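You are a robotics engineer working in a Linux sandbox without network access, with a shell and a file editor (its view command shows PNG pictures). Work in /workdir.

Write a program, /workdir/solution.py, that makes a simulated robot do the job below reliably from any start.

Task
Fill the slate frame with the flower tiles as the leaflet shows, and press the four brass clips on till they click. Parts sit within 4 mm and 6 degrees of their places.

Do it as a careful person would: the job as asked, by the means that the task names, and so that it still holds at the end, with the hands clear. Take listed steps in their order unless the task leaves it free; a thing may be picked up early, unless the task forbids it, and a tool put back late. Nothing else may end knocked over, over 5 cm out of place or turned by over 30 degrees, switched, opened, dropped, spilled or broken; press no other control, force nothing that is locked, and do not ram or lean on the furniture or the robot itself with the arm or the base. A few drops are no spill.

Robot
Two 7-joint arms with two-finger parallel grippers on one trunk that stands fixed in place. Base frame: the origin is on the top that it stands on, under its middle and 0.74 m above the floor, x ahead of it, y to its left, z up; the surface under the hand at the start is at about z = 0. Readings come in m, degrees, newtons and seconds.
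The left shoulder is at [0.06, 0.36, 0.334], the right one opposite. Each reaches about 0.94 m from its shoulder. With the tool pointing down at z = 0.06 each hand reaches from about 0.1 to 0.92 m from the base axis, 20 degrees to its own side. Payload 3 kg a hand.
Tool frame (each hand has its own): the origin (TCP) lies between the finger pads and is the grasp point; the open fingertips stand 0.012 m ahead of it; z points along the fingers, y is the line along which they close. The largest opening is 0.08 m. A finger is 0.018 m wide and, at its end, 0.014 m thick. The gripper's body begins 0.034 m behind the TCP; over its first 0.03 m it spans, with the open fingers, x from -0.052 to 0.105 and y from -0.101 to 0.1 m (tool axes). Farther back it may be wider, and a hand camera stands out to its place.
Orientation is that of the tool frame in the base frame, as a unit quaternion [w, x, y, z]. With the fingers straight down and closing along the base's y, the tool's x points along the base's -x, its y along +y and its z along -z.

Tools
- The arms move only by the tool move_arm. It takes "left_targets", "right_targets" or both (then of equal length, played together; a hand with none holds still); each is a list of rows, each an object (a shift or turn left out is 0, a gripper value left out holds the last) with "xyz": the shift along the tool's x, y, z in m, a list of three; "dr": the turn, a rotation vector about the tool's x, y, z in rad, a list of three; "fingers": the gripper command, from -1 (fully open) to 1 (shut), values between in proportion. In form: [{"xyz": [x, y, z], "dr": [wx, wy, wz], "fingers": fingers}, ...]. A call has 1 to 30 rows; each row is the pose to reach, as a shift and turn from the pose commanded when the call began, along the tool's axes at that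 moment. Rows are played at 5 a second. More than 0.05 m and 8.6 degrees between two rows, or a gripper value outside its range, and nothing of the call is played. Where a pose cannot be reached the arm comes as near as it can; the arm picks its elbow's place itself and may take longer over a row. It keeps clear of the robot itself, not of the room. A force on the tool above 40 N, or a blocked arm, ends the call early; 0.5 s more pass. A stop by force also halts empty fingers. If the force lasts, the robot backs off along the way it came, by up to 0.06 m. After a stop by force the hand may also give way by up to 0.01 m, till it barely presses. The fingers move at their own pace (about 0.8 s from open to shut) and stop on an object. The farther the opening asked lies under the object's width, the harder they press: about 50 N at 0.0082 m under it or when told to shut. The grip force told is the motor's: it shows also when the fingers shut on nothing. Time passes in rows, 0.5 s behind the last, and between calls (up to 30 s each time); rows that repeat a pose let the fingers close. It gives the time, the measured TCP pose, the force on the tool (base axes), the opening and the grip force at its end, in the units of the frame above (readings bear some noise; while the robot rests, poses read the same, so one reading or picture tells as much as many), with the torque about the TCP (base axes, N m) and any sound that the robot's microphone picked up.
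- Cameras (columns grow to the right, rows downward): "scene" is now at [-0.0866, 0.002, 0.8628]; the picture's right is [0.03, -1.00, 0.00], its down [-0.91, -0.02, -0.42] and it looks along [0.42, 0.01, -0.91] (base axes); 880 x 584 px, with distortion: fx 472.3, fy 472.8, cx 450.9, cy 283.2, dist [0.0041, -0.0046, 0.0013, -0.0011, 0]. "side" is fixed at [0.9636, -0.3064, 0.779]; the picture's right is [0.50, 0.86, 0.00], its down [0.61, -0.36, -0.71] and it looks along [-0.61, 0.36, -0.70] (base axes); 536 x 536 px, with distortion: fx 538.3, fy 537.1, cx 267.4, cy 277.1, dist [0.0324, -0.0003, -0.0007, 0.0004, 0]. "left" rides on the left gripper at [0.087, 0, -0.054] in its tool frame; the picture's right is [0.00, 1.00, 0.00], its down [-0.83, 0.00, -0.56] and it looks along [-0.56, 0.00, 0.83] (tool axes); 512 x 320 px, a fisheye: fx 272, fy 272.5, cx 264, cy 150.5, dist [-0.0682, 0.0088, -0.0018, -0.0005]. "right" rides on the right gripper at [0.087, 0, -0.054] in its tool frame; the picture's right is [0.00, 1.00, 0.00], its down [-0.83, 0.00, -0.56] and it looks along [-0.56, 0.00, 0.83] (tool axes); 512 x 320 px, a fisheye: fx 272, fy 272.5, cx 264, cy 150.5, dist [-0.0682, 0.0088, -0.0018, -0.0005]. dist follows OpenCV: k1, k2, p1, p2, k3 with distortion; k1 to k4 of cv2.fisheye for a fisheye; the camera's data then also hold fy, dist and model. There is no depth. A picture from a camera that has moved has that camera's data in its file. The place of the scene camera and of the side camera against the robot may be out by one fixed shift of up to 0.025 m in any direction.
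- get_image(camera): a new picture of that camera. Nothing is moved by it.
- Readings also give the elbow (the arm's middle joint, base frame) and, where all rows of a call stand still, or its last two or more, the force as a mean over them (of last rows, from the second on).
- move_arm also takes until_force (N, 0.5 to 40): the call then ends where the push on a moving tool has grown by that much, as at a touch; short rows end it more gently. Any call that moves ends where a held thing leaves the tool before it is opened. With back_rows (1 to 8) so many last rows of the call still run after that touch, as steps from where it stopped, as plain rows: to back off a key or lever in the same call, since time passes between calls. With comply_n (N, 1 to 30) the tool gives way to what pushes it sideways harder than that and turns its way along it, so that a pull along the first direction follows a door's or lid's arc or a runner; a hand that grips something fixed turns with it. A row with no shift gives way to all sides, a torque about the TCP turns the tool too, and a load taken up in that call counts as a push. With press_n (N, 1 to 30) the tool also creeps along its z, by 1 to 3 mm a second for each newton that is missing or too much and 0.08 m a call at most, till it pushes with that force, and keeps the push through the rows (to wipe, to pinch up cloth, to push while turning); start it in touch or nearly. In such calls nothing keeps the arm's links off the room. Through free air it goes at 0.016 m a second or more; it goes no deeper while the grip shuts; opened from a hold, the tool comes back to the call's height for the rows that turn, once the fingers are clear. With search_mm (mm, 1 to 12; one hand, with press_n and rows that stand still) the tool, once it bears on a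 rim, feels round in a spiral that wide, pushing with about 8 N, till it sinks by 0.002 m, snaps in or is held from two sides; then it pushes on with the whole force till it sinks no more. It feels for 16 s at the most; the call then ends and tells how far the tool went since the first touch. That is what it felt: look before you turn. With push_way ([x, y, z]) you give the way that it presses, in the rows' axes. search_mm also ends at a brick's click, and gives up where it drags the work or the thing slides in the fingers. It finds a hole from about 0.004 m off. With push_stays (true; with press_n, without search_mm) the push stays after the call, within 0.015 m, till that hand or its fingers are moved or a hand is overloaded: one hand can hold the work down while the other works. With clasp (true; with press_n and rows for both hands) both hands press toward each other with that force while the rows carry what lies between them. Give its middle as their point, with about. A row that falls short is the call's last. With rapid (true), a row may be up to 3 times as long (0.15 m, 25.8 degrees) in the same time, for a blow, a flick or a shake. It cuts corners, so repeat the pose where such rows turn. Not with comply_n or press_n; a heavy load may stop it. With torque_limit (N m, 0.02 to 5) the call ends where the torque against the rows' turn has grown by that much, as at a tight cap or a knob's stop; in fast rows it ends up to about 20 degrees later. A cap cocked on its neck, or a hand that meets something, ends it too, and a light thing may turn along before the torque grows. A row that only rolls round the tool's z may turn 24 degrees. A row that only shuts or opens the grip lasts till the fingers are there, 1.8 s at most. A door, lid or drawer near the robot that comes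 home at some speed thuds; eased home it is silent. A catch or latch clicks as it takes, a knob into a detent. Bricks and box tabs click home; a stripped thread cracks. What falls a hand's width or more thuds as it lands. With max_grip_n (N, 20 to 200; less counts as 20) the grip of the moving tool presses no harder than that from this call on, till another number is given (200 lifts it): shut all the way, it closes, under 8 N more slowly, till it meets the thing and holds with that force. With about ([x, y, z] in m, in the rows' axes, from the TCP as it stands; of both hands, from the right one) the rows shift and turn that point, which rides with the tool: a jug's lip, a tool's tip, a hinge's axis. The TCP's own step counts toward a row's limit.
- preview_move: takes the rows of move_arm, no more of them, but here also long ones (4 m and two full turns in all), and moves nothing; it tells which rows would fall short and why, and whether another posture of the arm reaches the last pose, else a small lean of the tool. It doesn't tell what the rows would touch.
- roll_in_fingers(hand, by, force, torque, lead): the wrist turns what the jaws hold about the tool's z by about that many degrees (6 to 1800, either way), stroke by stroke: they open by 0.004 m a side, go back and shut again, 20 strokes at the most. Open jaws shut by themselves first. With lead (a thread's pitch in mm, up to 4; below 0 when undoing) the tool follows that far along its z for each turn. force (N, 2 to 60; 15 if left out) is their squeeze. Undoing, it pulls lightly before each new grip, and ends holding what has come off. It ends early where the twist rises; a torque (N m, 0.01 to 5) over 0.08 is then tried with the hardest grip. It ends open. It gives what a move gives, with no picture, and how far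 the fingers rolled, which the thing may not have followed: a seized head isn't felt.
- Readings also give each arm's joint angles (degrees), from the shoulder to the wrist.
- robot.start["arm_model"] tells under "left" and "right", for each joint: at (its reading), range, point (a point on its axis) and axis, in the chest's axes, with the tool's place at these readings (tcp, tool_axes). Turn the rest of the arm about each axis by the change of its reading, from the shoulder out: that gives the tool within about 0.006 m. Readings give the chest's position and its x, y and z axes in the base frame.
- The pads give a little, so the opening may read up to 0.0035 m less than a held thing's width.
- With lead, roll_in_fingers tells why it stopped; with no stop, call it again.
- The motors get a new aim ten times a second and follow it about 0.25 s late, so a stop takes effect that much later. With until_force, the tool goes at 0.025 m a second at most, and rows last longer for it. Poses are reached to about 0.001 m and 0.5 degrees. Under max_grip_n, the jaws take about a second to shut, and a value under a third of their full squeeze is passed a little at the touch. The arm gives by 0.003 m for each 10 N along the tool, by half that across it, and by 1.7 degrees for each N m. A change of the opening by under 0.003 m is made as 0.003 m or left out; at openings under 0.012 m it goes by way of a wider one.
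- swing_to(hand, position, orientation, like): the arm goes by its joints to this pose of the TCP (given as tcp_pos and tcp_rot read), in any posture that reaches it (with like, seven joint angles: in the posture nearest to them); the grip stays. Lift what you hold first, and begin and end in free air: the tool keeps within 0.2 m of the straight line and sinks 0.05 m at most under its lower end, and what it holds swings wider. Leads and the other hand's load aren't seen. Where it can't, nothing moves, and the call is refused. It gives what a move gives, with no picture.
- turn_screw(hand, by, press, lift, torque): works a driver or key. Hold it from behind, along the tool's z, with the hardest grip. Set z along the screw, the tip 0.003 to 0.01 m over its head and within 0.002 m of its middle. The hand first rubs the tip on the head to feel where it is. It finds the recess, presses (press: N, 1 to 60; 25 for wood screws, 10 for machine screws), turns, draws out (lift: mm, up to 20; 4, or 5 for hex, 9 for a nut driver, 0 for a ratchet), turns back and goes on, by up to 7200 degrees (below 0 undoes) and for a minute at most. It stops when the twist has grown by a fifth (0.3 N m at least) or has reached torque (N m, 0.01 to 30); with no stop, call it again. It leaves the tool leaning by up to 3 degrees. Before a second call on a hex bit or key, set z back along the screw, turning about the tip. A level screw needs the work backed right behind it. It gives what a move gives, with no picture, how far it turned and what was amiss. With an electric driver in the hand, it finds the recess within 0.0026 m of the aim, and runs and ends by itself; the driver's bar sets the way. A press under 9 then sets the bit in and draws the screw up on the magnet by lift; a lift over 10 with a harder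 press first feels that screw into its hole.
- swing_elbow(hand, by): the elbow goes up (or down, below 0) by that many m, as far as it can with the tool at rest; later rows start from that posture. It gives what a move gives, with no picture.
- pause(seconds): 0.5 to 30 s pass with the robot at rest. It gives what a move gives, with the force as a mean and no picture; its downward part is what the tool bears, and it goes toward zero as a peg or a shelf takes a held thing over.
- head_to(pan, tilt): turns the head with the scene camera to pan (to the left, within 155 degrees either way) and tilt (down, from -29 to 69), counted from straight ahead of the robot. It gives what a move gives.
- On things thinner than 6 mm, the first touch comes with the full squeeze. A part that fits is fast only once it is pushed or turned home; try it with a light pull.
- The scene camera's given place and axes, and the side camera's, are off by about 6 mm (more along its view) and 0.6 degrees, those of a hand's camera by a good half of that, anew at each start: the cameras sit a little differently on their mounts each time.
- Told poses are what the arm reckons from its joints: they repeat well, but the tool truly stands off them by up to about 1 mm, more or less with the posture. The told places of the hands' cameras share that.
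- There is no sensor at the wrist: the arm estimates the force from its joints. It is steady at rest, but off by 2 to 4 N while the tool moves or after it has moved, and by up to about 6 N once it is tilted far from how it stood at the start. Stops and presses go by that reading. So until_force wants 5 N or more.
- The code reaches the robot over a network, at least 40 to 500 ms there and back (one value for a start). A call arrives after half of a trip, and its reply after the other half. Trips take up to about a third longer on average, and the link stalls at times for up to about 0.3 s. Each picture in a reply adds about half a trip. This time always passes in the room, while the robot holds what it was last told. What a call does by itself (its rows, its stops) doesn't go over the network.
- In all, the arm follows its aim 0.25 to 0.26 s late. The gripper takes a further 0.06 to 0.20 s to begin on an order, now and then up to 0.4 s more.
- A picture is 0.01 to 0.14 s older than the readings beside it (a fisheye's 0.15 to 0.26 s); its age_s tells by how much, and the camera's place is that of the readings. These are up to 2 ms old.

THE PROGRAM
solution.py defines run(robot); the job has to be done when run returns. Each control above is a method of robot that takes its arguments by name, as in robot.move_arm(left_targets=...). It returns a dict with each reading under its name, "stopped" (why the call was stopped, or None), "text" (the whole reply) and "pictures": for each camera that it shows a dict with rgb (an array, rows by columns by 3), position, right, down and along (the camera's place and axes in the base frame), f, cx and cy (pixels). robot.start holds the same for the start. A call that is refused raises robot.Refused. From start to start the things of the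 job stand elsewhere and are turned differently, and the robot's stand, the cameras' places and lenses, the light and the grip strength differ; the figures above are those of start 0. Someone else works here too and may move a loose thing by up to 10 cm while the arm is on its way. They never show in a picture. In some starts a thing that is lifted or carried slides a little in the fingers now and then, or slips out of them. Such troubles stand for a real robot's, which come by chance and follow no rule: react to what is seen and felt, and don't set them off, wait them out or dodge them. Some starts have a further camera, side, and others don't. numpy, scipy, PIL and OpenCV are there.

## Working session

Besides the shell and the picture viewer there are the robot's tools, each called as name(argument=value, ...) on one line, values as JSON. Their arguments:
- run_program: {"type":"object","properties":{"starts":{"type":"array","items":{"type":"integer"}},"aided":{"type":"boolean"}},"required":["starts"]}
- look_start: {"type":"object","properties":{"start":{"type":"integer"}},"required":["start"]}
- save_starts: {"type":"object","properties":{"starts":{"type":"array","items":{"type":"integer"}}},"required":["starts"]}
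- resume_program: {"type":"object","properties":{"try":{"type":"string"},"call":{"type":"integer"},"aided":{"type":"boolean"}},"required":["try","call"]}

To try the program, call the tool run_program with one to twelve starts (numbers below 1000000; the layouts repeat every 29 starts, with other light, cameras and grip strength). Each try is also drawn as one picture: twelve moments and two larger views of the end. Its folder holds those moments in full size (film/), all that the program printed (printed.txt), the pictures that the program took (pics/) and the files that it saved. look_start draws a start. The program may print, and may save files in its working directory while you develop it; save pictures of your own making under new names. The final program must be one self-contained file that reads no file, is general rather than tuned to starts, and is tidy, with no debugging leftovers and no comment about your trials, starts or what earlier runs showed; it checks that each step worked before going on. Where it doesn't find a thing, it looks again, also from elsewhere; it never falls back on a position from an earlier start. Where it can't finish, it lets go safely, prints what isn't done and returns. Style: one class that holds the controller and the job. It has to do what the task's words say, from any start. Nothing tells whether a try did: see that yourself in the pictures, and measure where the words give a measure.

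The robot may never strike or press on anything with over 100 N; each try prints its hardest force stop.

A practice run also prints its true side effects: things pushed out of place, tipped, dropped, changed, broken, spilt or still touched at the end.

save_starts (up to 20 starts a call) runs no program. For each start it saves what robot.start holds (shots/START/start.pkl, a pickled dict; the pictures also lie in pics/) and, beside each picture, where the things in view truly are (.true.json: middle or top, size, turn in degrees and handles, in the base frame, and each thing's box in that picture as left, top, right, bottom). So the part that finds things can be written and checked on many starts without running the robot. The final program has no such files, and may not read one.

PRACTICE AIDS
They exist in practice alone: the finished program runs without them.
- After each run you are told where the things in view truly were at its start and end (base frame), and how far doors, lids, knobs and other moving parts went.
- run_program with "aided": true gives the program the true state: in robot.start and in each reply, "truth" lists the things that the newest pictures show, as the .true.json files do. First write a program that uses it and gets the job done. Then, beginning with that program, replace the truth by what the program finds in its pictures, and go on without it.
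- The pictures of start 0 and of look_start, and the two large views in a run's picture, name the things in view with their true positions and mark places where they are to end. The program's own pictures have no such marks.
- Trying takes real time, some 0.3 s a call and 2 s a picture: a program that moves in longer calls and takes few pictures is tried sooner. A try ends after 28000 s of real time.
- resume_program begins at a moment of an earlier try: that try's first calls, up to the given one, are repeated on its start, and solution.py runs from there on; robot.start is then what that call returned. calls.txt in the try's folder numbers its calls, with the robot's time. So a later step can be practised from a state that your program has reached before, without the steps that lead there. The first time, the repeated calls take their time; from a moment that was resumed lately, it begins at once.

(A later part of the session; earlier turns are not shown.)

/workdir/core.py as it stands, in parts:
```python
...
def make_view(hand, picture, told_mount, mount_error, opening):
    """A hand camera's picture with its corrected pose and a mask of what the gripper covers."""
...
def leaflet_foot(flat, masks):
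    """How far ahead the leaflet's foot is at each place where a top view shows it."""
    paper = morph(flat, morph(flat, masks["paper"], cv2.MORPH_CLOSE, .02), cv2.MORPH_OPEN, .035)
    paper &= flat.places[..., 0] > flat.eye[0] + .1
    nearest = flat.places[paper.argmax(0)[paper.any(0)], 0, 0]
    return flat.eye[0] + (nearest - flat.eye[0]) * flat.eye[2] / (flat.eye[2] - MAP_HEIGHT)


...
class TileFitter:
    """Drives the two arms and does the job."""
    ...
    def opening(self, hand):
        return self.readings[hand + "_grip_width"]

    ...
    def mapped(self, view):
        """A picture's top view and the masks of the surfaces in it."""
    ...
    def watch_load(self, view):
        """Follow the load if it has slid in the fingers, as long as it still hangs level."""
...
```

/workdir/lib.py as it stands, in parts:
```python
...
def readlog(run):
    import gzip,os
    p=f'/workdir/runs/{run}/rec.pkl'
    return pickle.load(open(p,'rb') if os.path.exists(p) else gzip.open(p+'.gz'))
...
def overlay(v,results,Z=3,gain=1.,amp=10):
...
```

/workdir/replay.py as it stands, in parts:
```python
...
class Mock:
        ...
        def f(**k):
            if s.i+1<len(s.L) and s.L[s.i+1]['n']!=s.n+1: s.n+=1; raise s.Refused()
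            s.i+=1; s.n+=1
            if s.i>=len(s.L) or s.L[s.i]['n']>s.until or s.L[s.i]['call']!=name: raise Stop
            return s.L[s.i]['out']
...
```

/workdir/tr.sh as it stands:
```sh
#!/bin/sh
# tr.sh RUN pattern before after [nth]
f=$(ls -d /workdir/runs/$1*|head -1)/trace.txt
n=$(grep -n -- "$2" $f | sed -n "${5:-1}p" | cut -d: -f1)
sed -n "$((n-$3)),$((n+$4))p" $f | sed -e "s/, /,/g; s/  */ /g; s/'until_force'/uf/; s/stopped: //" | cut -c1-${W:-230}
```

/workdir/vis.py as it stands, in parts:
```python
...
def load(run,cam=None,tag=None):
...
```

```bash
cd /workdir && ./tr.sh 025_start24 "plan green" 0 62 2
```

```text
plan green ('right',135,0) True
328 638.7 move_ r [0.4323,0.1258,0.0847] F [-0.8,-2.0,-0.1] w 0.0438 0.0 
329 641.8 swing r [0.4181,0.0712,0.101] F [-0.3,-1.7,-0.5] w 0.0438 0.1 
pic 330
# find_again 0.2s green lastsup 1.00 ERR [-0.7 0.3 0. ] dyaw 1.4 tilt 0/0
331 644.3 move_ r [0.4185,0.0714,0.0683] F [-1.3,-1.7,-0.7] w 0.0438 0.0 {uf: 12} 
pic 332
# find_again 0.1s green lastsup 0.97 ERR [-0.6 0.4 0. ] dyaw 0.9 tilt 0/0
333 646.6 move_ r [0.4196,0.0716,0.0361] F [-1.4,-1.2,-1.4] w 0.0438 0.0 {uf: 12} 
334 648.5 move_ r [0.4195,0.0716,0.0361] F [-1.2,-1.0,-1.5] w 0.0228 42.0 
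pic 335
336 651.0 move_ r [0.4186,0.0713,0.0969] F [-1.3,-2.3,-0.6] w 0.0228 42.0 
# take 0.3s green sup 0.51 held [-1.01 1.1 24.1 ] head 135.8 tilt 0.0 ERR [-0.6 1.1 -0.2] dyaw 0.2 tilt 0/0
337 654.3 swing r [0.2298,0.0127,0.1206] F [-1.3,-2.4,0.7] w 0.0228 42.0 
338 655.3 swing r [0.2299,0.0125,0.0959] F [-0.7,-1.9,0.6] w 0.0228 42.1 
pic 339
# watch_load 0.0s green sup 0.80 held [-0.8 0.93 24.27] head 135.9 tilt 0.0 ERR [ 1.1 -0.5 -0.4] dyaw 0.5 tilt 1/1
# follow_frame 0.0s sup 0.98 doubt [0.23 0.2 0.16] at [260.18 -68.7 ] -88.21 ERR [0.2 0.3 1.5] dyaw -0.2 tilt 1/1
340 657.6 move_ r [0.23,0.0117,0.0648] F [-1.1,-0.8,-0.8] w 0.0228 42.0 {uf: 9} 
pic 341
# watch_load 0.0s green sup 0.89 held [ 4.49 0.84 21.02] head 135.7 tilt 2.6 ERR [-2.4 -4.3 2.7] dyaw 0.8 tilt 3/1
# follow_frame 0.0s sup 0.90 doubt [0.26 0.23 0.2 ] at [260.25 -68.49] -88.18 ERR [0.2 0.5 1.5] dyaw -0.2 tilt 1/1
342 659.0 move_ r [0.2338,0.0172,0.0614] F [-0.2,-2.4,-1.7] w 0.0228 42.3 {uf: 9} 
343 660.4 move_ r [0.2337,0.0176,0.0592] F [-1.9,-0.8,0.6] w 0.0228 41.9 {uf: 9} stopped in row 4 (right hand): the force on the tool changed by as much as was asked; the commanded pose now lies on the row's line,as far along as t
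gap green [-0.2 0.7 10.8] 0.010763344596416875
344 662.0 move_ r [0.2339,0.0175,0.0588] F [-3.5,-5.1,13.8] w 0.0225 41.7 {'press_n': 14} 
gap green [-0.1 0.7 10.4] 0.010362971692669344
345 673.7 move_ r [0.2308,0.0113,0.0531] F [-1.5,-1.2,0.9] w 0.0228 42.2 {'press_n': 10,'search_mm': 4} the right tool went since the first touch: [-0.003,-0.0061,-0.0058] | stopped in row 5 (right hand): it sank and bears again,o
gap green [-2. -6.8 4.8] 0.004751672941195724
PRINT green: it didn't go in
346 675.5 move_ r [0.2307,0.0113,0.0975] F [-1.8,0.0,-1.7] w 0.0225 42.0 
# free_spot 0.1s 
348 676.8 swing r [0.2309,0.0114,0.1222] F [-1.3,-1.4,-0.1] w 0.0225 42.2 
349 680.3 swing r [0.4183,0.0713,0.0959] F [-0.3,-2.3,-0.2] w 0.0225 41.7 
350 682.4 move_ r [0.4177,0.0714,0.0609] F [-2.1,-1.3,-1.0] w 0.0225 42.2 {uf: 9} 
351 684.8 move_ r [0.418,0.0714,0.0364] F [-1.2,0.4,0.5] w 0.0225 42.1 {uf: 9} stopped in row 8 (right hand): the force on the tool changed by as much as was asked; the commanded pose now lies on the row's line,as far along as the
352 686.2 move_ r [0.418,0.0714,0.0363] F [-1.3,0.4,0.3] w 0.0357 0.1 
353 688.3 move_ r [0.4177,0.071,0.1018] F [-1.7,-0.2,-0.6] w 0.0357 0.1 
# plan 0.2s green
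plan green ('right',135,0) True
355 690.1 move_ r [0.4177,0.0712,0.1016] F [-1.7,-0.2,-0.5] w 0.0435 0.1 
356 691.0 swing r [0.4177,0.0712,0.1014] F [-0.5,-1.2,-0.5] w 0.0435 0.0 
pic 357
# find_again 0.2s green lastsup 0.99 ERR [-0.6 -0. 0. ] dyaw 1.1 tilt 0/0
358 693.5 move_ r [0.4167,0.0706,0.068] F [-1.4,-1.2,1.5] w 0.0435 0.2 {uf: 12} 
pic 359
# find_again 0.1s green lastsup 0.97 ERR [-0.6 0.2 -0. ] dyaw 0.4 tilt 0/0
360 695.8 move_ r [0.416,0.0699,0.0354] F [1.1,-0.8,0.6] w 0.0435 0.0 {uf: 12} 
361 697.5 move_ r [0.416,0.0699,0.0357] F [1.1,-0.8,0.8] w 0.0228 42.0 
pic 362
363 699.9 move_ r [0.4157,0.0703,0.0965] F [-0.5,-0.6,-1.7] w 0.0228 42.5 
# take 0.3s green sup 0.57 held [-1.28 1.15 23.7 ] head 135.9 tilt 0.2 ERR [-0.6 1.3 0.8] dyaw -0.5 tilt 0/0
364 703.2 swing r [0.2292,0.0112,0.1205] F [0.2,-0.2,0.2] w 0.0228 41.6 
365 704.2 swing r [0.23,0.012,0.0954] F [-1.5,0.5,-1.4] w 0.0228 41.9 
pic 366
# watch_load 0.0s green sup 0.70 held [-1.09 1.01 23.97] head 135.6 tilt 0.3 ERR [ 0.5 0.2 -0.6] dyaw 0.1 tilt 1/1
# follow_frame 0.0s sup 0.98 doubt [0.23 0.19 0.15] at [260.08 -68.73] -88.28 ERR [ 0.1 -0.7 1.5] dyaw -0.3 tilt 1/1
367 706.5 move_ r [0.2298,0.012,0.0645] F [0.6,-1.8,-0.9] w 0.0228 41.8 {uf: 9} 
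pic 368
# watch_load 0.0s green sup 0.76 held [-0.87 0.66 24.21] head 135.3 tilt 0.3 ERR [ 1.4 -0.2 0.3] dyaw 0.9 tilt 1/1
# follow_frame 0.0s sup 0.89 doubt [0.27 0.25 0.21] at [260.06 -68.43] -88.12 ERR [ 0.1 -0.4 1.5] dyaw -0.1 tilt 1/1
369 707.7 move_ r [0.2298,0.012,0.0646] F [0.5,-1.7,-0.9] w 0.0228 41.8 {uf: 9} 
370 709.4 move_ r [0.2302,0.0125,0.056] F [0.9,-3.4,-1.6] w 0.0228 41.8 {uf: 9} stopped in row 6 (right hand): the force on the tool changed by as much as was asked; the commanded pose now lies on the row's line,as far along as th
```

```bash
cd /workdir && cat dbg.py replay.py lib.py | head -90
```

```text
"""python3 dbg.py RUN n n ..: overlays of the last fits made on these pictures -> v/a.png"""
from replay import *
run=sys.argv[1]; ns=list(map(int,sys.argv[2:])); fit0=core.fit; R={}
L=readlog(run); m=Mock(L,max(ns)); f=TileFitter(m); look0=f.look
def look(h):
    v=look0(h); v.n=L[m.i]['n']; R[v.n]=(v,{}); return v
f.look=look
def fit(views,name,*a,**k):
    r=fit0(views,name,*a,**k)
    if hasattr(views[-1],'n'): R[views[-1].n][1][name]=r
    return r
core.fit=fit
try: f.run()
except Stop: pass
I=[]
for n in ns:
    if n not in R: print('no',n,m.i); continue
    v,rs=R[n]; im=overlay(v,rs.values(),2,gain=min(2.5,150/np.percentile(v.rgb,70)),amp=5); cv2.putText(im,str(n),(5,25),0,.8,(255,255,255),2); I.append(im)
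if len(I)>1:
    if len(I)%2: I.append(0*I[0])
    I=[np.hstack(I[i:i+2]) for i in range(0,len(I),2)]
cv2.imwrite('v/a.png',np.vstack(I))
"""replays a recorded run through the current core, as long as the calls match"""
from lib import *
import core
class Stop(Exception): pass
class Mock:
    class Refused(Exception): pass
    def __init__(s,L,until=10**9): s.L=L; s.i=0; s.n=0; s.start=L[0]['out']; s.until=until; s.truth=s.start.get('truth'); s.tag=''
    def say(s,*a): pass
    def __getattr__(s,name):
        def f(**k):
            if s.i+1<len(s.L) and s.L[s.i+1]['n']!=s.n+1: s.n+=1; raise s.Refused()
            s.i+=1; s.n+=1
            if s.i>=len(s.L) or s.L[s.i]['n']>s.until or s.L[s.i]['call']!=name: raise Stop
            return s.L[s.i]['out']
        return f
def state(run,until):
    L=readlog(run); f=TileFitter(Mock(L,until))
    try: f.run()
    except Stop: pass
    return f,L
import pickle,time,sys
from core import *
from dev import q2R
np.set_printoptions(precision=2,suppress=True,linewidth=200)
U=np.array([1e3]*3+[57.3]*3)
def readlog(run):
    import gzip,os
    p=f'/workdir/runs/{run}/rec.pkl'
    return pickle.load(open(p,'rb') if os.path.exists(p) else gzip.open(p+'.gz'))
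def views(L,errs=None):
    s=L[0]['out']; M={h:inverse(pose(s[h+'_tcp_pos'],q2R(s[h+'_tcp_rot'])))@camera_pose(s['pictures'][h]) for h in HANDS}; V={}
    for l in L:
        if l['call']=='get_image' and l['args']['camera'] in HANDS:
            h=l['args']['camera']; v=make_view(h,l['out']['pictures'][h],M[h],(errs or {}).get(h,np.zeros(6)),l['st'][h+'_grip_width'])
            v.hand=h; v.truth=l['out'].get('truth'); v.tag=l['tag']; v.n=l['n']; V[l['n']]=v
    return V
def true_pose(t):
    n=t['name'].split()[0]
    if n in CELLS:
        mid=(OUTLINES[n].min(0)+OUTLINES[n].max(0))/2
        return level([*t['centre'][:2],t['centre'][2]-t['size'][2]/2],t['yaw'])@pose([*-mid,0])
    return level([*t['centre'][:2],t['centre'][2]-t['size'][2]/2],t['yaw'])
def tru(T,n): return [t for t in T if n in t['name']]
def overlay(v,results,Z=3,gain=1.,amp=10):
    im=cv2.resize(np.clip(v.rgb*gain,0,255).astype('u1'),None,fx=Z,fy=Z,interpolation=cv2.INTER_CUBIC)[:,:,::-1].copy()
    for r in results:
        for i,e in r.edges.items():
            if e.view is v:
                res=((project(v,apply(r.pose,e.local),pose(r.step[14+3*i:17+3*i])@nudged(v.camera,r.mount))-e.pixels)*e.across).sum(1)
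                for p,a,b in zip(e.pixels,e.across,res):
                    p=(p+.5)*Z-.5; cv2.circle(im,tuple(np.rint(p).astype(int)),1,(0,255,0),-1); cv2.line(im,tuple(np.rint(p).astype(int)),tuple(np.rint(p+a*b*amp).astype(int)),(0,0,255),1)
    return im
```

```bash
cd /workdir && cp core.py core_025.py && python3 - <<'E'
s=open('diag.py').read()
s+='''    look0=f.look
    def look(h):
        v=look0(h); r.log[-1]['snap']=snapshot(f); return v
    f.look=look
def snapshot(f):
    import copy,traceback
    d=copy.deepcopy({k:getattr(f,k) for k in ('mount_errors','aims','woods','leaflet','parts','fitted','load')})
    d['stack']=[x.name for x in traceback.extract_stack() if x.filename.endswith('core.py')]
    return d
'''
open('diag.py','w').write(s)
E
cat > snap.py <<'E'
"""python3 snap.py RUN..: adds snapshots to an older recording by replay; pack(): compact store in cases/"""
from replay import *
import diag,gzip,os
for run in sys.argv[1:]:
    L=readlog(run)
    if not any('snap' in l for l in L):
        m=Mock(L); f=TileFitter(m); look0=f.look; core.print=lambda *a:None
        def look(h):
            v=look0(h); L[m.i]['snap']=diag.snapshot(f); return v
        f.look=look
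        try: f.run()
        except Stop: print('stopped at',m.i,len(L))
    os.makedirs(f'cases/{run}',exist_ok=True)
    st=dict(L[0]['out']); pickle.dump(st,open(f'cases/{run}/start.pkl','wb')); idx={}
    for l in L:
        if 'snap' in l:
            h=l['args']['camera']; p=dict(l['out']['pictures'][h]); cv2.imwrite(f'cases/{run}/{l["n"]}.png',p.pop('rgb')[:,:,::-1])
            idx[l['n']]=dict(hand=h,pic=p,snap=l['snap'],st=l['st'],truth=l['out'].get('truth'))
    pickle.dump(idx,open(f'cases/{run}/index.pkl','wb')); print(run,len(idx))
E
cat >> lib.py <<'E'
_C={}
def index(run):
    if run not in _C: _C[run]=(pickle.load(open(f'/workdir/cases/{run}/index.pkl','rb')),pickle.load(open(f'/workdir/cases/{run}/start.pkl','rb')))
    return _C[run][0]
def case(run,n):
    """a TileFitter in the state it had at picture n, and that picture's view"""
    import copy
    from types import SimpleNamespace as NS
    c=index(run)[n]; f=TileFitter(NS(start=_C[run][1],say=lambda *a:None))
    f.__dict__.update(copy.deepcopy(c['snap'])); f.readings.update(c['st']); h=c['hand']
    p=dict(c['pic'],rgb=cv2.imread(f'/workdir/cases/{run}/{n}.png')[:,:,::-1].copy())
    v=make_view(h,p,f.told_mounts[h],f.mount_errors[h],f.opening(h)); v.n=n; v.truth=c['truth']; f.truth=c['truth']
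    return f,v
def sheet(I,cols=2):
    I=list(I)
    while len(I)%cols: I.append(0*I[0])
    cv2.imwrite('/workdir/v/a.png',np.vstack([np.hstack(I[i:i+cols]) for i in range(0,len(I),cols)]))
def shot(v,rs=(),Z=2,label=''):
    im=overlay(v,rs,Z,gain=min(2.5,150/np.percentile(v.rgb,70)),amp=5); cv2.putText(im,f'{v.n} {label}',(5,25),0,.7,(255,255,255),2); return im
E
(python3 snap.py 025_start24 & python3 snap.py 025_start8; wait; python3 snap.py 025_start21) 2>&1 | tail; df -h /workdir | tail -1
```

```text
025_start8 178
025_start24 192
025_start21 149
/dev/vda        252G  2.6G   79G   4% /
```

```bash
cd /workdir && cat > z1.py <<'E'
from lib import *
import core
fit0=core.fit; R=[]
def fit(*a,**k):
    R.append(fit0(*a,**k)); return R[-1]
core.fit=fit
I=[]
for n in (339,341):
    f,v=case('025_start24',n); R.clear(); f.watch_load(v)
    for r in R: I.append(shot(v,[r],label='%.2f'%r.support))
sheet(I)
E
python3 z1.py
```

```text
(no output)
```

View /workdir/v/a.png

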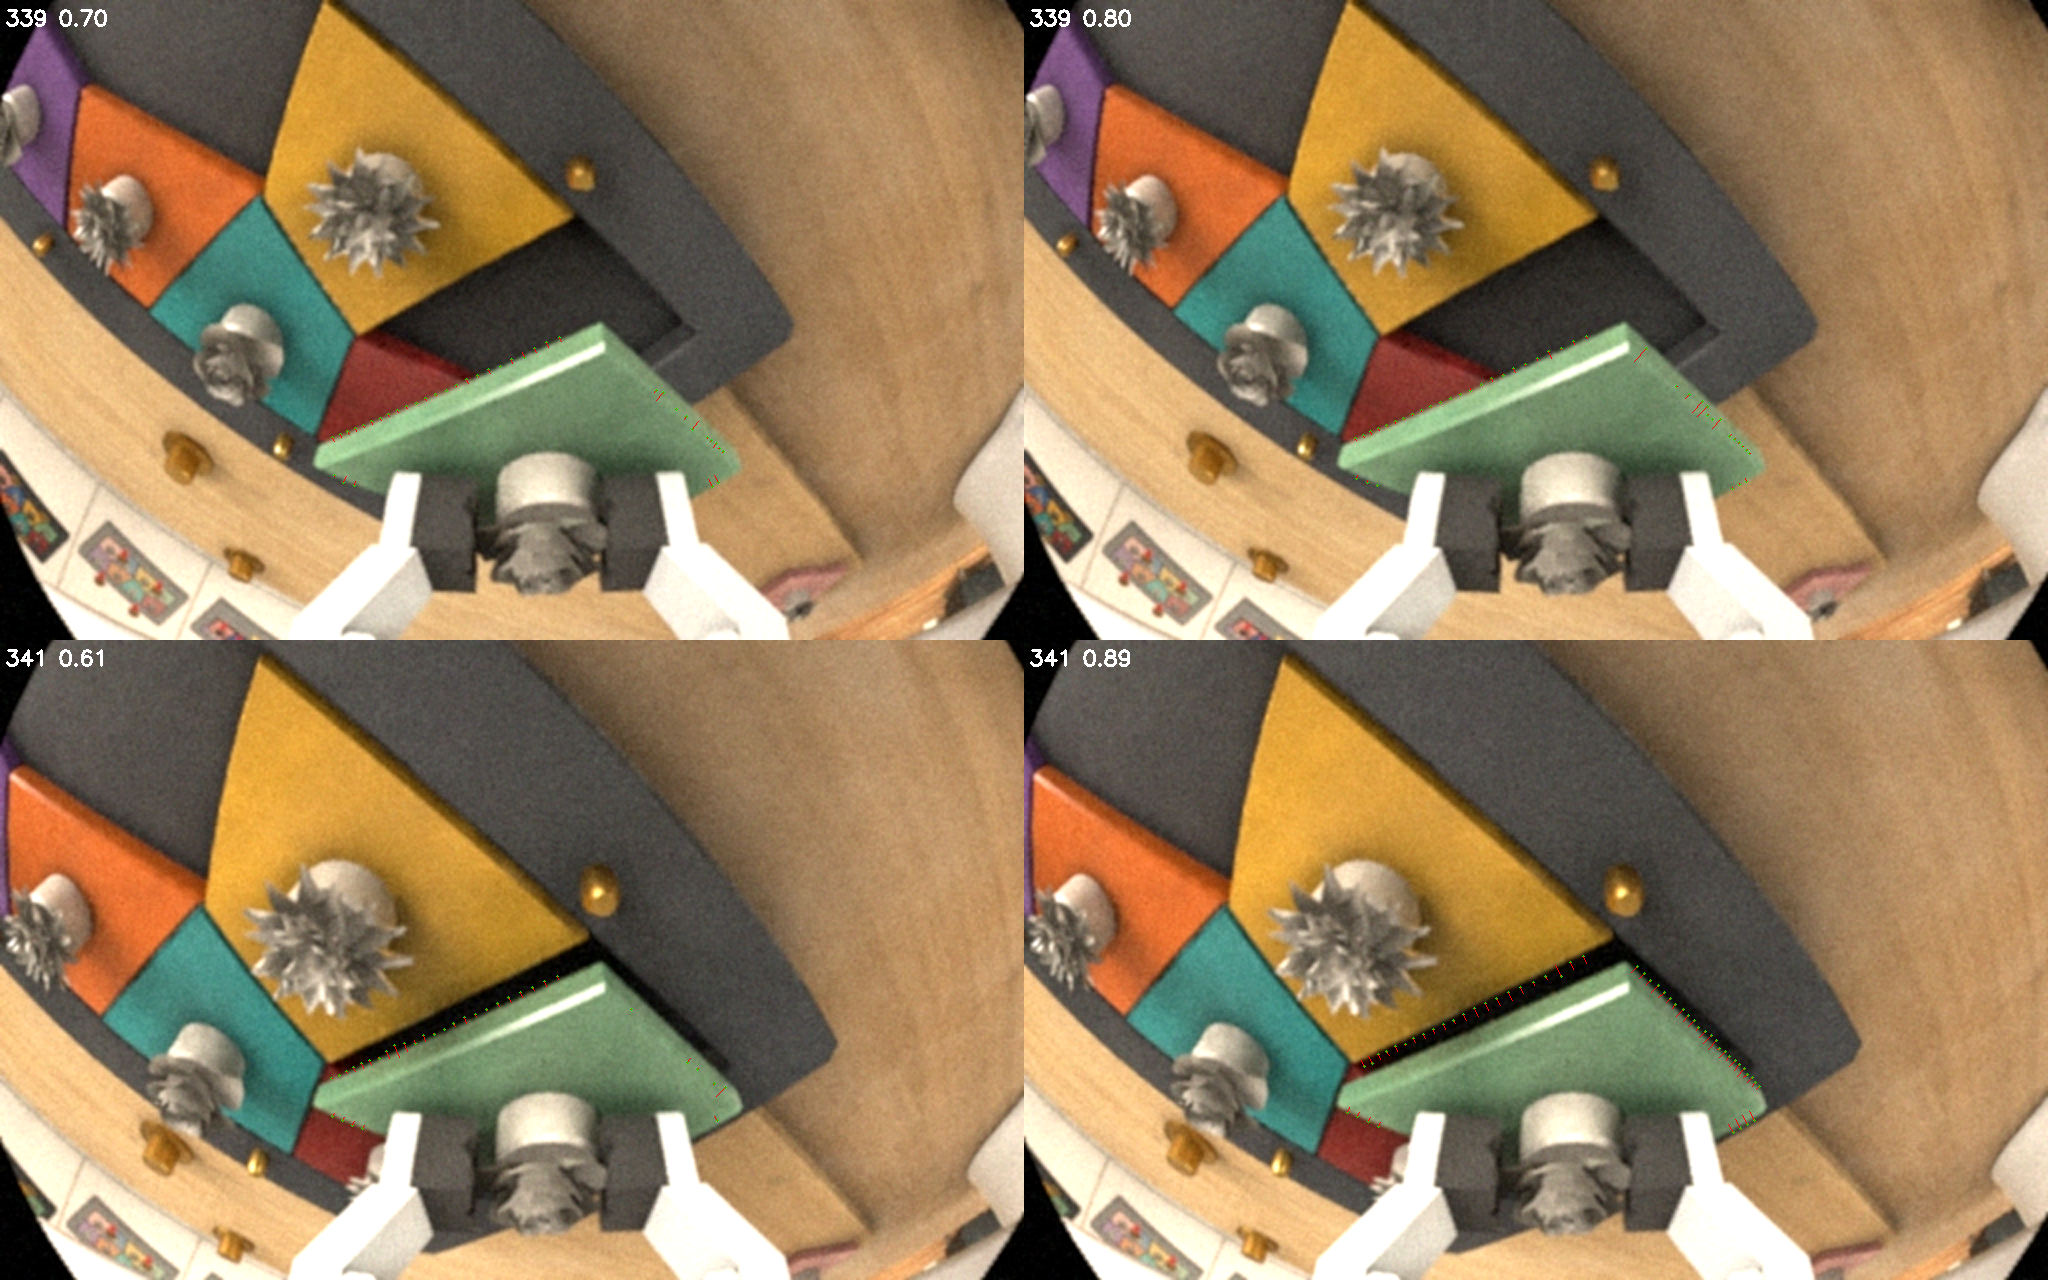

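```bash
cd /workdir && W=175 ./tr.sh 025_start24 "plan pink" 0 66 2 | grep -v "^pic\|# plan"
```

```text
plan pink ('left',285,0) True
393 751.1 move_ l [-0.2035,0.6744,0.2602] F [-2.1,-0.5,0.7] w 0.0438 0.1 
394 752.3 swing l [-0.2033,0.6741,0.2852] F [-1.3,-0.5,2.1] w 0.0438 0.1 
395 758.2 swing l [0.4979,-0.069,0.1263] F [-1.6,2.3,1.5] w 0.0438 0.1 
396 759.1 swing l [0.4979,-0.0688,0.1009] F [-0.1,-2.3,1.6] w 0.0438 0.0 
# find_again 0.2s pink lastsup 1.00 ERR [-0.3 1. 0.5] dyaw -0.2 tilt 0/0
398 761.6 move_ l [0.4984,-0.069,0.0678] F [-0.9,0.3,1.7] w 0.0438 0.0 {uf: 12} 
# find_again 0.1s pink lastsup 0.93 ERR [-0.1 0.9 0.5] dyaw -0.2 tilt 0/0
400 764.0 move_ l [0.4984,-0.0687,0.0354] F [0.5,1.0,1.3] w 0.0438 0.0 {uf: 12} 
401 765.4 move_ l [0.4984,-0.0687,0.0356] F [0.6,1.0,1.4] w 0.0276 42.2 
403 767.9 move_ l [0.4982,-0.0684,0.0968] F [-1.7,-1.2,0.5] w 0.0276 42.0 
# take 0.5s pink sup 0.93 held [-0.24 0.72 23.6 ] head -74.8 tilt 0.1 ERR [ 0. 0.5 -0.3] dyaw -0.3 tilt 0/0
404 770.9 swing l [0.2343,-0.1515,0.1209] F [0.0,0.7,0.6] w 0.027 42.3 
405 771.8 swing l [0.2344,-0.1517,0.0957] F [-0.8,-1.7,1.4] w 0.027 42.1 
# watch_load 0.0s pink sup 0.88 held [-0.07 0.82 24.17] head -74.4 tilt 0.1 ERR [ 0.2 -0.8 1. ] dyaw -1.8 tilt 1/5
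# follow_frame 0.0s sup 1.00 doubt [0.25 0.46 0.19] at [259.66 -66.98] -88.22 ERR [-0.3 1. 1.5] dyaw -0.2 tilt 1/1
407 774.1 move_ l [0.2333,-0.15,0.0649] F [-1.5,0.2,0.6] w 0.027 41.8 {uf: 9} 
# watch_load 0.0s pink sup 0.93 held [-0.03 0.84 24.25] head -74.6 tilt 0.1 ERR [0. 0. 1.2] dyaw -1.9 tilt 1/5
# follow_frame 0.0s sup 1.00 doubt [0.38 0.75 0.2 ] at [259.73 -67.68] -88.49 ERR [-0.3 0.3 1.5] dyaw -0.5 tilt 1/1
409 775.2 move_ l [0.2334,-0.1508,0.0647] F [-1.6,0.0,0.7] w 0.027 42.1 {uf: 9} 
410 777.2 move_ l [0.2348,-0.1498,0.0544] F [1.0,-0.6,1.7] w 0.027 41.8 {uf: 9} stopped in row 6 (left hand): the force on the tool changed by as much as was asked; the comman
gap pink [1.6 0.9 2.8] 0.0027701555458517907
411 778.8 move_ l [0.2351,-0.1505,0.0532] F [3.6,5.2,14.8] w 0.027 41.9 {'press_n': 14} 
gap pink [1.8 0.4 1.6] 0.0015610543874341083
412 780.7 move_ l [0.2351,-0.1503,0.0532] F [0.3,0.6,2.3] w 0.036 0.1 
413 782.8 move_ l [0.2319,-0.1505,0.1131] F [-0.6,-1.0,1.0] w 0.036 0.0 
# follow_frame 0.0s sup 0.85 doubt [0.18 0.34 0.15] at [259.97 -67.49] -88.50 ERR [-0. 0.5 1.5] dyaw -0.5 tilt 1/1
seat pink 0.47 [ 0.3 0.8 -0. -0. -0. 0.2]
plan blue ('left',315,0) True
416 784.8 move_ l [0.2319,-0.1506,0.1126] F [-0.5,-1.0,1.1] w 0.0441 0.2 
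417 788.2 swing l [0.3679,-0.2745,0.1012] F [-2.0,-2.0,-0.2] w 0.0441 0.1 
# find_again 0.2s blue lastsup 0.78 ERR [0.1 2. 0. ] dyaw -0.4 tilt 0/0
419 790.7 move_ l [0.3672,-0.2732,0.0681] F [-0.7,1.5,1.2] w 0.0441 0.1 {uf: 12} 
# find_again 0.1s blue lastsup 0.61 ERR [ 0.2 1.8 -0. ] dyaw -0.3 tilt 0/0
421 792.4 move_ l [0.368,-0.2733,0.0638] F [-1.4,1.5,2.4] w 0.0441 0.7 {uf: 12} stopped in row 3 (left hand): the force on the tool changed by as much as was asked; the comman
# take diag AttributeError("'NoneType' object has no attribute 'name'")
PRINT blue: the fingers didn't get to it
422 793.6 move_ l [0.3679,-0.2733,0.0638] F [-1.5,1.5,2.1] w 0.0441 0.1 
423 794.9 move_ l [0.3676,-0.2726,0.0937] F [-2.4,1.6,0.1] w 0.0441 0.1 
424 795.7 move_ l [0.3678,-0.2727,0.0959] F [-1.2,0.1,-0.8] w 0.0441 0.0 
plan blue ('left',240,0) True
426 797.3 move_ l [0.3679,-0.2728,0.0959] F [-1.2,0.2,-0.8] w 0.0441 0.0 
427 799.9 swing l [0.3678,-0.2731,0.1012] F [-0.3,-2.4,0.9] w 0.0441 0.2 
# find_again 0.2s blue lastsup 0.30 ERR [-0.3 0.5 0. ] dyaw -0.1 tilt 0/0
429 802.4 move_ l [0.3676,-0.274,0.0675] F [-1.5,0.0,2.5] w 0.0441 0.1 {uf: 12} 
# find_again 0.1s blue lastsup 0.73 ERR [-0.3 1.1 -0. ] dyaw -0.2 tilt 0/0
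431 804.2 move_ l [0.3675,-0.275,0.064] F [-0.9,1.1,1.8] w 0.0441 0.0 {uf: 12} stopped in row 4 (left hand): the force on the tool changed by as much as was asked; the command
# take diag AttributeError("'NoneType' object has no attribute 'name'")
PRINT blue: the fingers didn't get to it
432 805.5 move_ l [0.3674,-0.274,0.064] F [-0.8,-0.2,2.1] w 0.0441 0.0 
433 806.7 move_ l [0.3676,-0.2742,0.0936] F [-1.8,-0.6,1.1] w 0.0441 0.1 
434 807.5 move_ l [0.3671,-0.2745,0.096] F [-1.0,0.0,0.5] w 0.0441 0.0 
plan blue ('left',120,0) True
436 809.1 move_ l [0.3671,-0.2745,0.0959] F [-1.0,0.0,0.5] w 0.0441 0.0 
```

```bash
cd /workdir && python3 - <<'E'
from lib import *
I=[]
for n in (402,408,414,418,420,428):
    f,v=case('025_start24',n); I.append(shot(v,Z=1.5))
    print(n,[(t['name'][:5],t['centre'],t['yaw'],t['tilt']) for t in v.truth if t['name'][:4] in('pink','blue')])
sheet(I)
E
```

```text
402 [('blue ', [0.366, -0.274, 0.028], 0.0, 0), ('pink ', [0.495, -0.067, 0.026], 30.0, 0)]
408 [('blue ', [0.366, -0.274, 0.028], 0.0, 0), ('pink ', [0.237, -0.148, 0.054], -86.0, 5)]
414 [('blue ', [0.366, -0.274, 0.028], 0.0, 0), ('pink ', [0.233, -0.141, 0.097], -85.0, 26)]
418 [('blue ', [0.366, -0.274, 0.028], 0.0, 0), ('pink ', [0.356, -0.281, 0.085], 32.0, 25)]
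420 [('blue ', [0.366, -0.274, 0.028], 0.0, 0), ('pink ', [0.359, -0.277, 0.057], 33.0, 4)]
428 [('blue ', [0.366, -0.274, 0.028], 0.0, 0), ('pink ', [0.36, -0.279, 0.057], 32.0, 9)]
```

View /workdir/v/a.png

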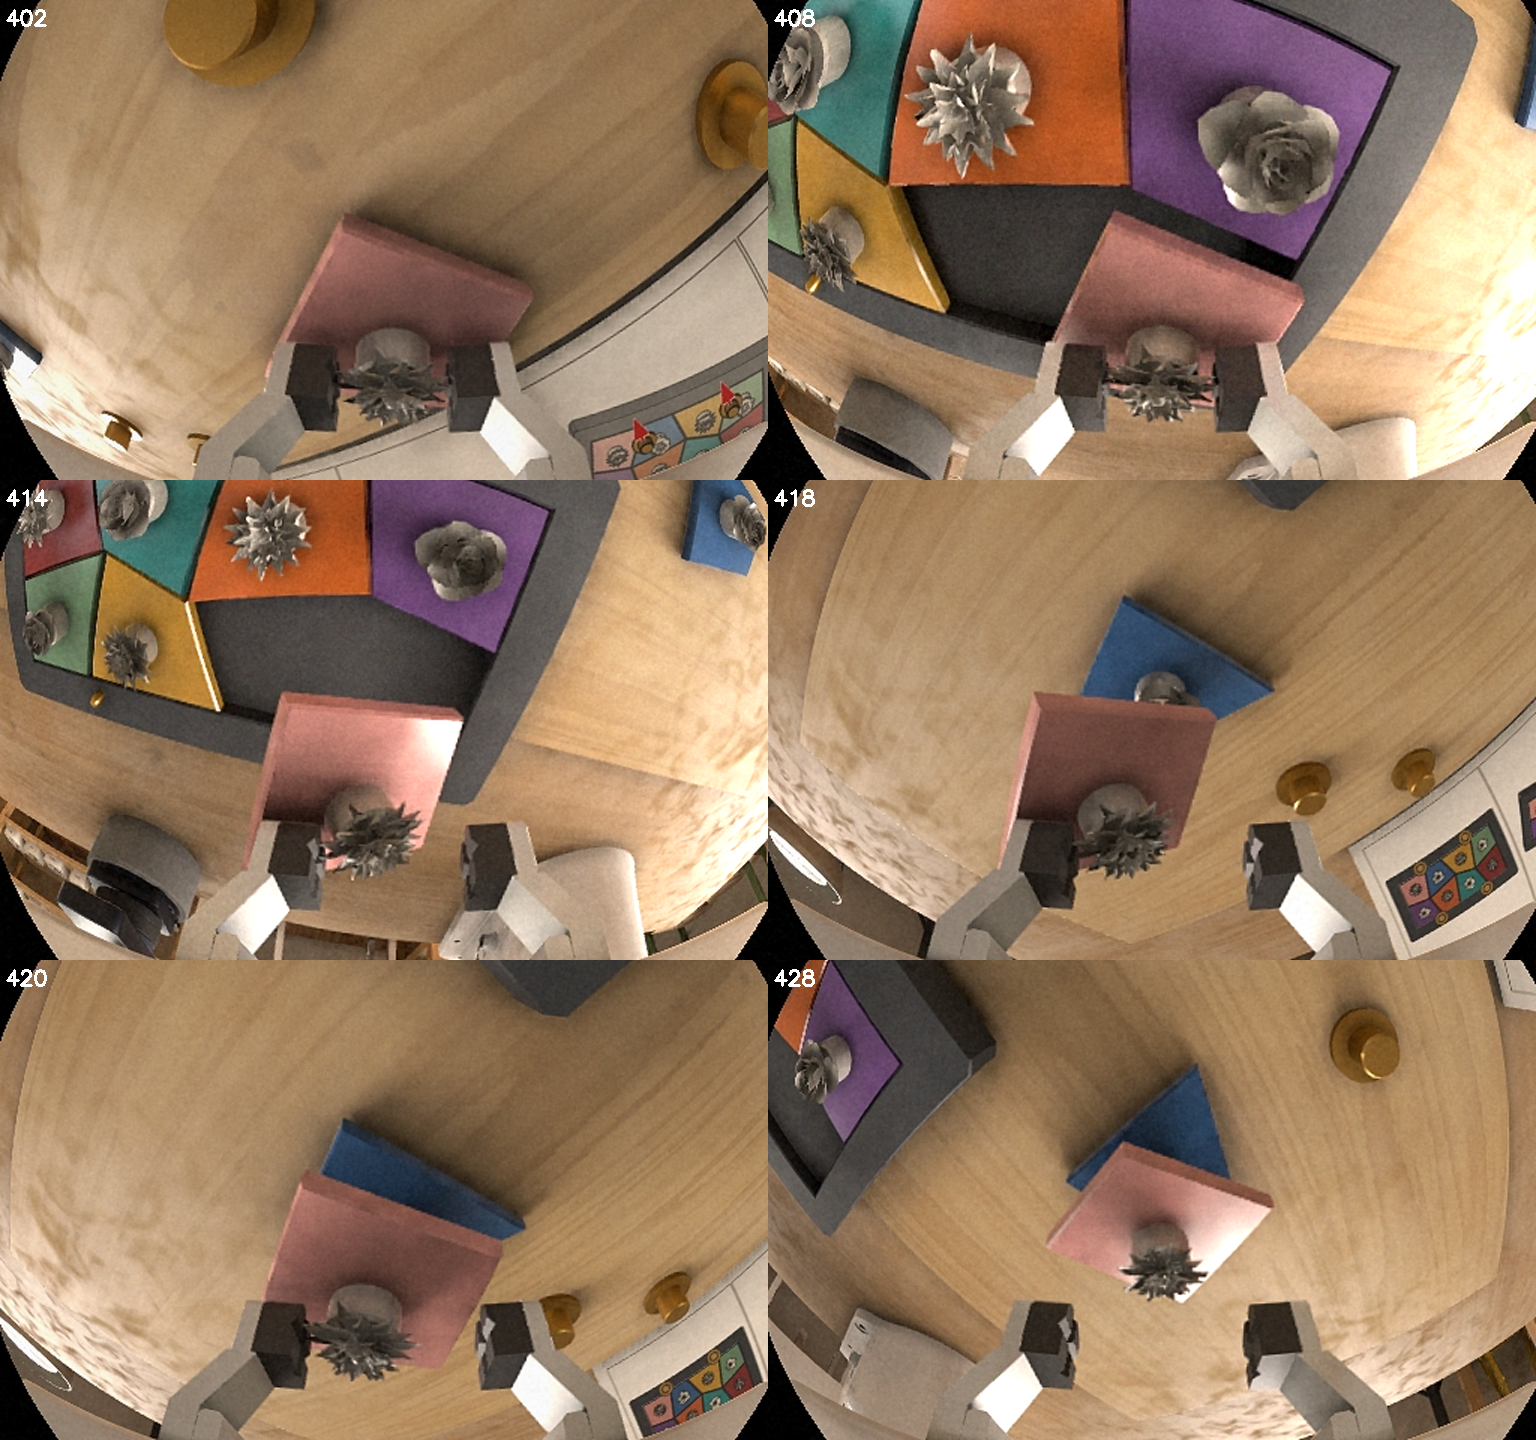

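```bash
cd /workdir; W=175 ./tr.sh 025_start8 "plan orange" 0 58 1 | grep -v "^pic\|# plan"
```

```text
plan orange ('right',240,0) False
255 564.3 move_ r [-0.2033,-0.6742,0.2601] F [-0.6,-0.1,1.3] w 0.0437 0.0 
256 571.2 swing r [0.1812,0.0689,0.2168] F [1.3,-1.4,1.1] w 0.0437 0.0 
257 572.7 swing r [0.181,0.0697,0.0967] F [2.1,-1.7,1.0] w 0.0437 0.0 
# find_again 0.2s orange lastsup 0.93 ERR [4.9 0.2 4.6] dyaw -0.4 tilt 20/16
259 575.3 move_ r [0.1895,0.0679,0.0678] F [-1.2,-0.9,0.9] w 0.0437 0.0 {uf: 12} 
# find_again 0.0s orange lastsup 0.91 ERR [4.9 0.2 3.6] dyaw -0.4 tilt 19/16
261 577.7 move_ r [0.2001,0.0714,0.037] F [1.2,0.0,1.8] w 0.0437 0.0 {uf: 12} 
262 579.3 move_ r [0.2001,0.0714,0.0369] F [1.1,-0.5,1.9] w 0.0264 44.9 
264 582.1 move_ r [0.1957,0.0703,0.1057] F [-0.3,-1.9,-0.1] w 0.0264 44.9 
# take 0.8s orange sup 0.86 held [ 0.62 0.73 24.2 ] head -117.1 tilt 0.2 ERR [5.8 1.2 4.4] dyaw -2.3 tilt 19/16
# free_spot 0.1s 
266 585.5 swing r [0.1875,-0.0056,0.0973] F [0.2,-0.2,0.9] w 0.0264 45.6 
267 587.7 move_ r [0.1875,-0.0052,0.061] F [0.8,-0.4,1.3] w 0.0264 44.5 {uf: 9} 
268 589.9 move_ r [0.1875,-0.005,0.0394] F [-0.6,-1.2,4.1] w 0.0264 45.1 {uf: 9} stopped in row 7 (right hand): the force on the tool changed by as much as was asked; the comm
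269 591.4 move_ r [0.1875,-0.0051,0.0394] F [-0.1,-1.0,2.4] w 0.0363 0.0 
270 593.5 move_ r [0.1869,-0.0056,0.1051] F [0.0,-0.7,1.8] w 0.0363 0.0 
271 600.3 swing r [-0.204,-0.6735,0.2598] F [1.2,-1.2,1.3] w 0.0363 0.0 
plan orange ('left',0,0) True
273 602.0 move_ l [-0.2036,0.6734,0.2601] F [-1.6,1.2,-1.7] w 0.044 0.1 
274 608.7 swing l [0.1872,-0.0061,0.1611] F [-1.6,2.1,-0.2] w 0.044 0.0 
275 609.9 swing l [0.1876,-0.0054,0.1009] F [-2.1,2.0,-0.1] w 0.044 0.0 
# find_again 0.2s orange lastsup 0.93 ERR [3.6 0.4 1.6] dyaw 2.0 tilt 10/13
277 612.7 move_ l [0.1805,-0.0065,0.0636] F [-1.6,1.0,-0.1] w 0.044 0.0 {uf: 12} 
# find_again 0.0s orange lastsup 0.93 ERR [3.1 0.6 0.7] dyaw 1.4 tilt 11/13
279 615.1 move_ l [0.1851,-0.0044,0.0312] F [-1.8,1.0,0.0] w 0.044 0.1 {uf: 12} 
280 616.9 move_ l [0.1847,-0.0046,0.031] F [-2.0,1.8,1.0] w 0.0267 45.3 
282 619.7 move_ l [0.1835,-0.0047,0.1025] F [-1.6,0.6,-1.3] w 0.0267 45.0 
# take 0.6s orange sup 0.91 held [-1.1 0.09 24.17] head 0.4 tilt 0.3 ERR [2. 1. 0.1] dyaw 0.1 tilt 11/13
# free_spot 0.1s 
284 621.6 swing l [0.1884,-0.0054,0.097] F [-2.4,1.4,-0.3] w 0.0267 45.4 
285 623.8 move_ l [0.1874,-0.0059,0.0612] F [-0.6,1.8,0.6] w 0.0267 45.1 {uf: 9} 
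286 626.3 move_ l [0.1873,-0.0058,0.0349] F [-0.5,1.5,-1.1] w 0.0267 44.8 {uf: 9} stopped in row 8 (left hand): the force on the tool changed by as much as was asked; the comm
287 627.8 move_ l [0.1874,-0.0059,0.035] F [-1.4,1.7,-1.1] w 0.0357 0.0 
288 629.9 move_ l [0.1876,-0.0054,0.1001] F [-0.9,0.0,-1.1] w 0.0357 0.0 
plan orange ('left',0,0) True
290 631.7 move_ l [0.1875,-0.0055,0.1001] F [-1.0,0.0,-0.9] w 0.0437 0.1 
291 632.9 swing l [0.1872,-0.0055,0.1015] F [-0.7,0.5,-1.1] w 0.0437 0.1 
# find_again 0.2s orange lastsup 0.91 ERR [5.4 0.7 4.1] dyaw -2.0 tilt 12/12
293 635.7 move_ l [0.18,-0.0062,0.0649] F [-2.8,3.6,0.4] w 0.0437 0.1 {uf: 12} 
# find_again 0.0s orange lastsup 0.92 ERR [4.8 0.5 3.7] dyaw -1.8 tilt 12/12
295 638.1 move_ l [0.1862,-0.0059,0.0335] F [-3.2,0.9,-1.4] w 0.0437 0.0 {uf: 12} 
296 639.8 move_ l [0.186,-0.0058,0.0334] F [-2.0,3.1,-2.4] w 0.0264 44.9 
298 642.6 move_ l [0.1843,-0.006,0.1038] F [-1.2,0.8,-0.8] w 0.0264 45.0 
# take 0.3s orange sup 0.94 held [-0.29 1.34 23.78] head -0.8 tilt 0.1 ERR [ 4.5 -0.2 3.1] dyaw -0.7 tilt 12/12
# free_spot 0.1s 
300 644.7 swing l [0.1873,-0.0056,0.0969] F [-1.5,1.5,-2.0] w 0.0264 45.1 
301 646.8 move_ l [0.1876,-0.0062,0.0608] F [-1.0,0.4,-0.3] w 0.0264 45.4 {uf: 9} 
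```

```bash
cd /workdir && grep -n "foot" runs/025_*/trace.txt runs/022*/trace.txt | cut -c1-90 | awk '{print $1,$NF}' | tr '\n' ' '; python3 - <<'E'
from lib import *
run='025_start8'; I=[]
for n,c in index(run).items():
    if 'survey' in c['snap']['stack']:
        f,v=case(run,n); fl,m=f.mapped(v); x=leaflet_foot(fl,m)
        print(n,len(x),np.percentile(x,[0,10,50,90]) if len(x) else '',end=' | ')
        if len(x) and np.percentile(x,10)<.53 and len(I)<4:
            I.append(shot(v,Z=1.5)); I.append(cv2.resize(np.dstack([m['paper']*255,m['wood']*90,m['frame']*200]).astype('u1')[::-1,::-1],(768,480)))
sheet(I)
E
```

```text
runs/025_start21/trace.txt:15:# 0.554 runs/025_start21/trace.txt:67:# 0.559 runs/025_start21/trace.txt:112:# 0.556 runs/025_start21/trace.txt:627:# 0.559 runs/025_start24/trace.txt:15:# 0.553 runs/025_start24/trace.txt:70:# 0.558 runs/025_start24/trace.txt:125:# 0.557 runs/025_start24/trace.txt:172:# 0.557 runs/025_start24/trace.txt:337:# 0.558 runs/025_start24/trace.txt:627:# 0.558 runs/025_start24/trace.txt:661:# 0.558 runs/025_start24/trace.txt:688:# 0.557 runs/025_start24/trace.txt:748:# 0.558 runs/025_start8/trace.txt:15:# 0.564 runs/025_start8/trace.txt:68:# 0.428 runs/025_start8/trace.txt:137:# 0.427 runs/022_start0/trace.txt:11:# 0.556 runs/022_start0/trace.txt:44:# 0.556 runs/022_start0/trace.txt:79:# 0.556 runs/022_start1/trace.txt:11:# 0.565 runs/022_start1/trace.txt:44:# 0.564 runs/022_start24/trace.txt:11:# 0.554 runs/022_start24/trace.txt:51:# 0.558 runs/022_start24/trace.txt:91:# 0.557 runs/022_start24/trace.txt:124:# 0.555 6 39 [0.57 0.57 0.57 0.57] | 8 119 [0.56 0.56 0.57 0.57] | 12 116 [0.56 0.56 0.56 0.57] | 14 34 [0.57 0.57 0.57 0.58] | 46 38 [0.57 0.57 0.57 0.57] | 48 127 [0.43 0.43 0.56 0.56] | 52 128 [0.56 0.57 0.57 0.57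] | 54 41 [0.57 0.57 0.57 0.58] | 78 38 [0.56 0.56 0.57 0.57] | 80 128 [0.43 0.43 0.56 0.56] | 84 127 [0.57 0.57 0.57 0.57] | 86 45 [0.57 0.57 0.57 0.58] | 90 0  | 92 104 [0.39 0.39 0.56 0.57] | 96 0  | 98 0  | 102 103 [0.56 0.56 0.56 0.57] | 104 119 [0.56 0.56 0.56 0.57] | 108 146 [0.56 0.57 0.57 0.57] | 110 98 [0.57 0.57 0.57 0.57] | 
```

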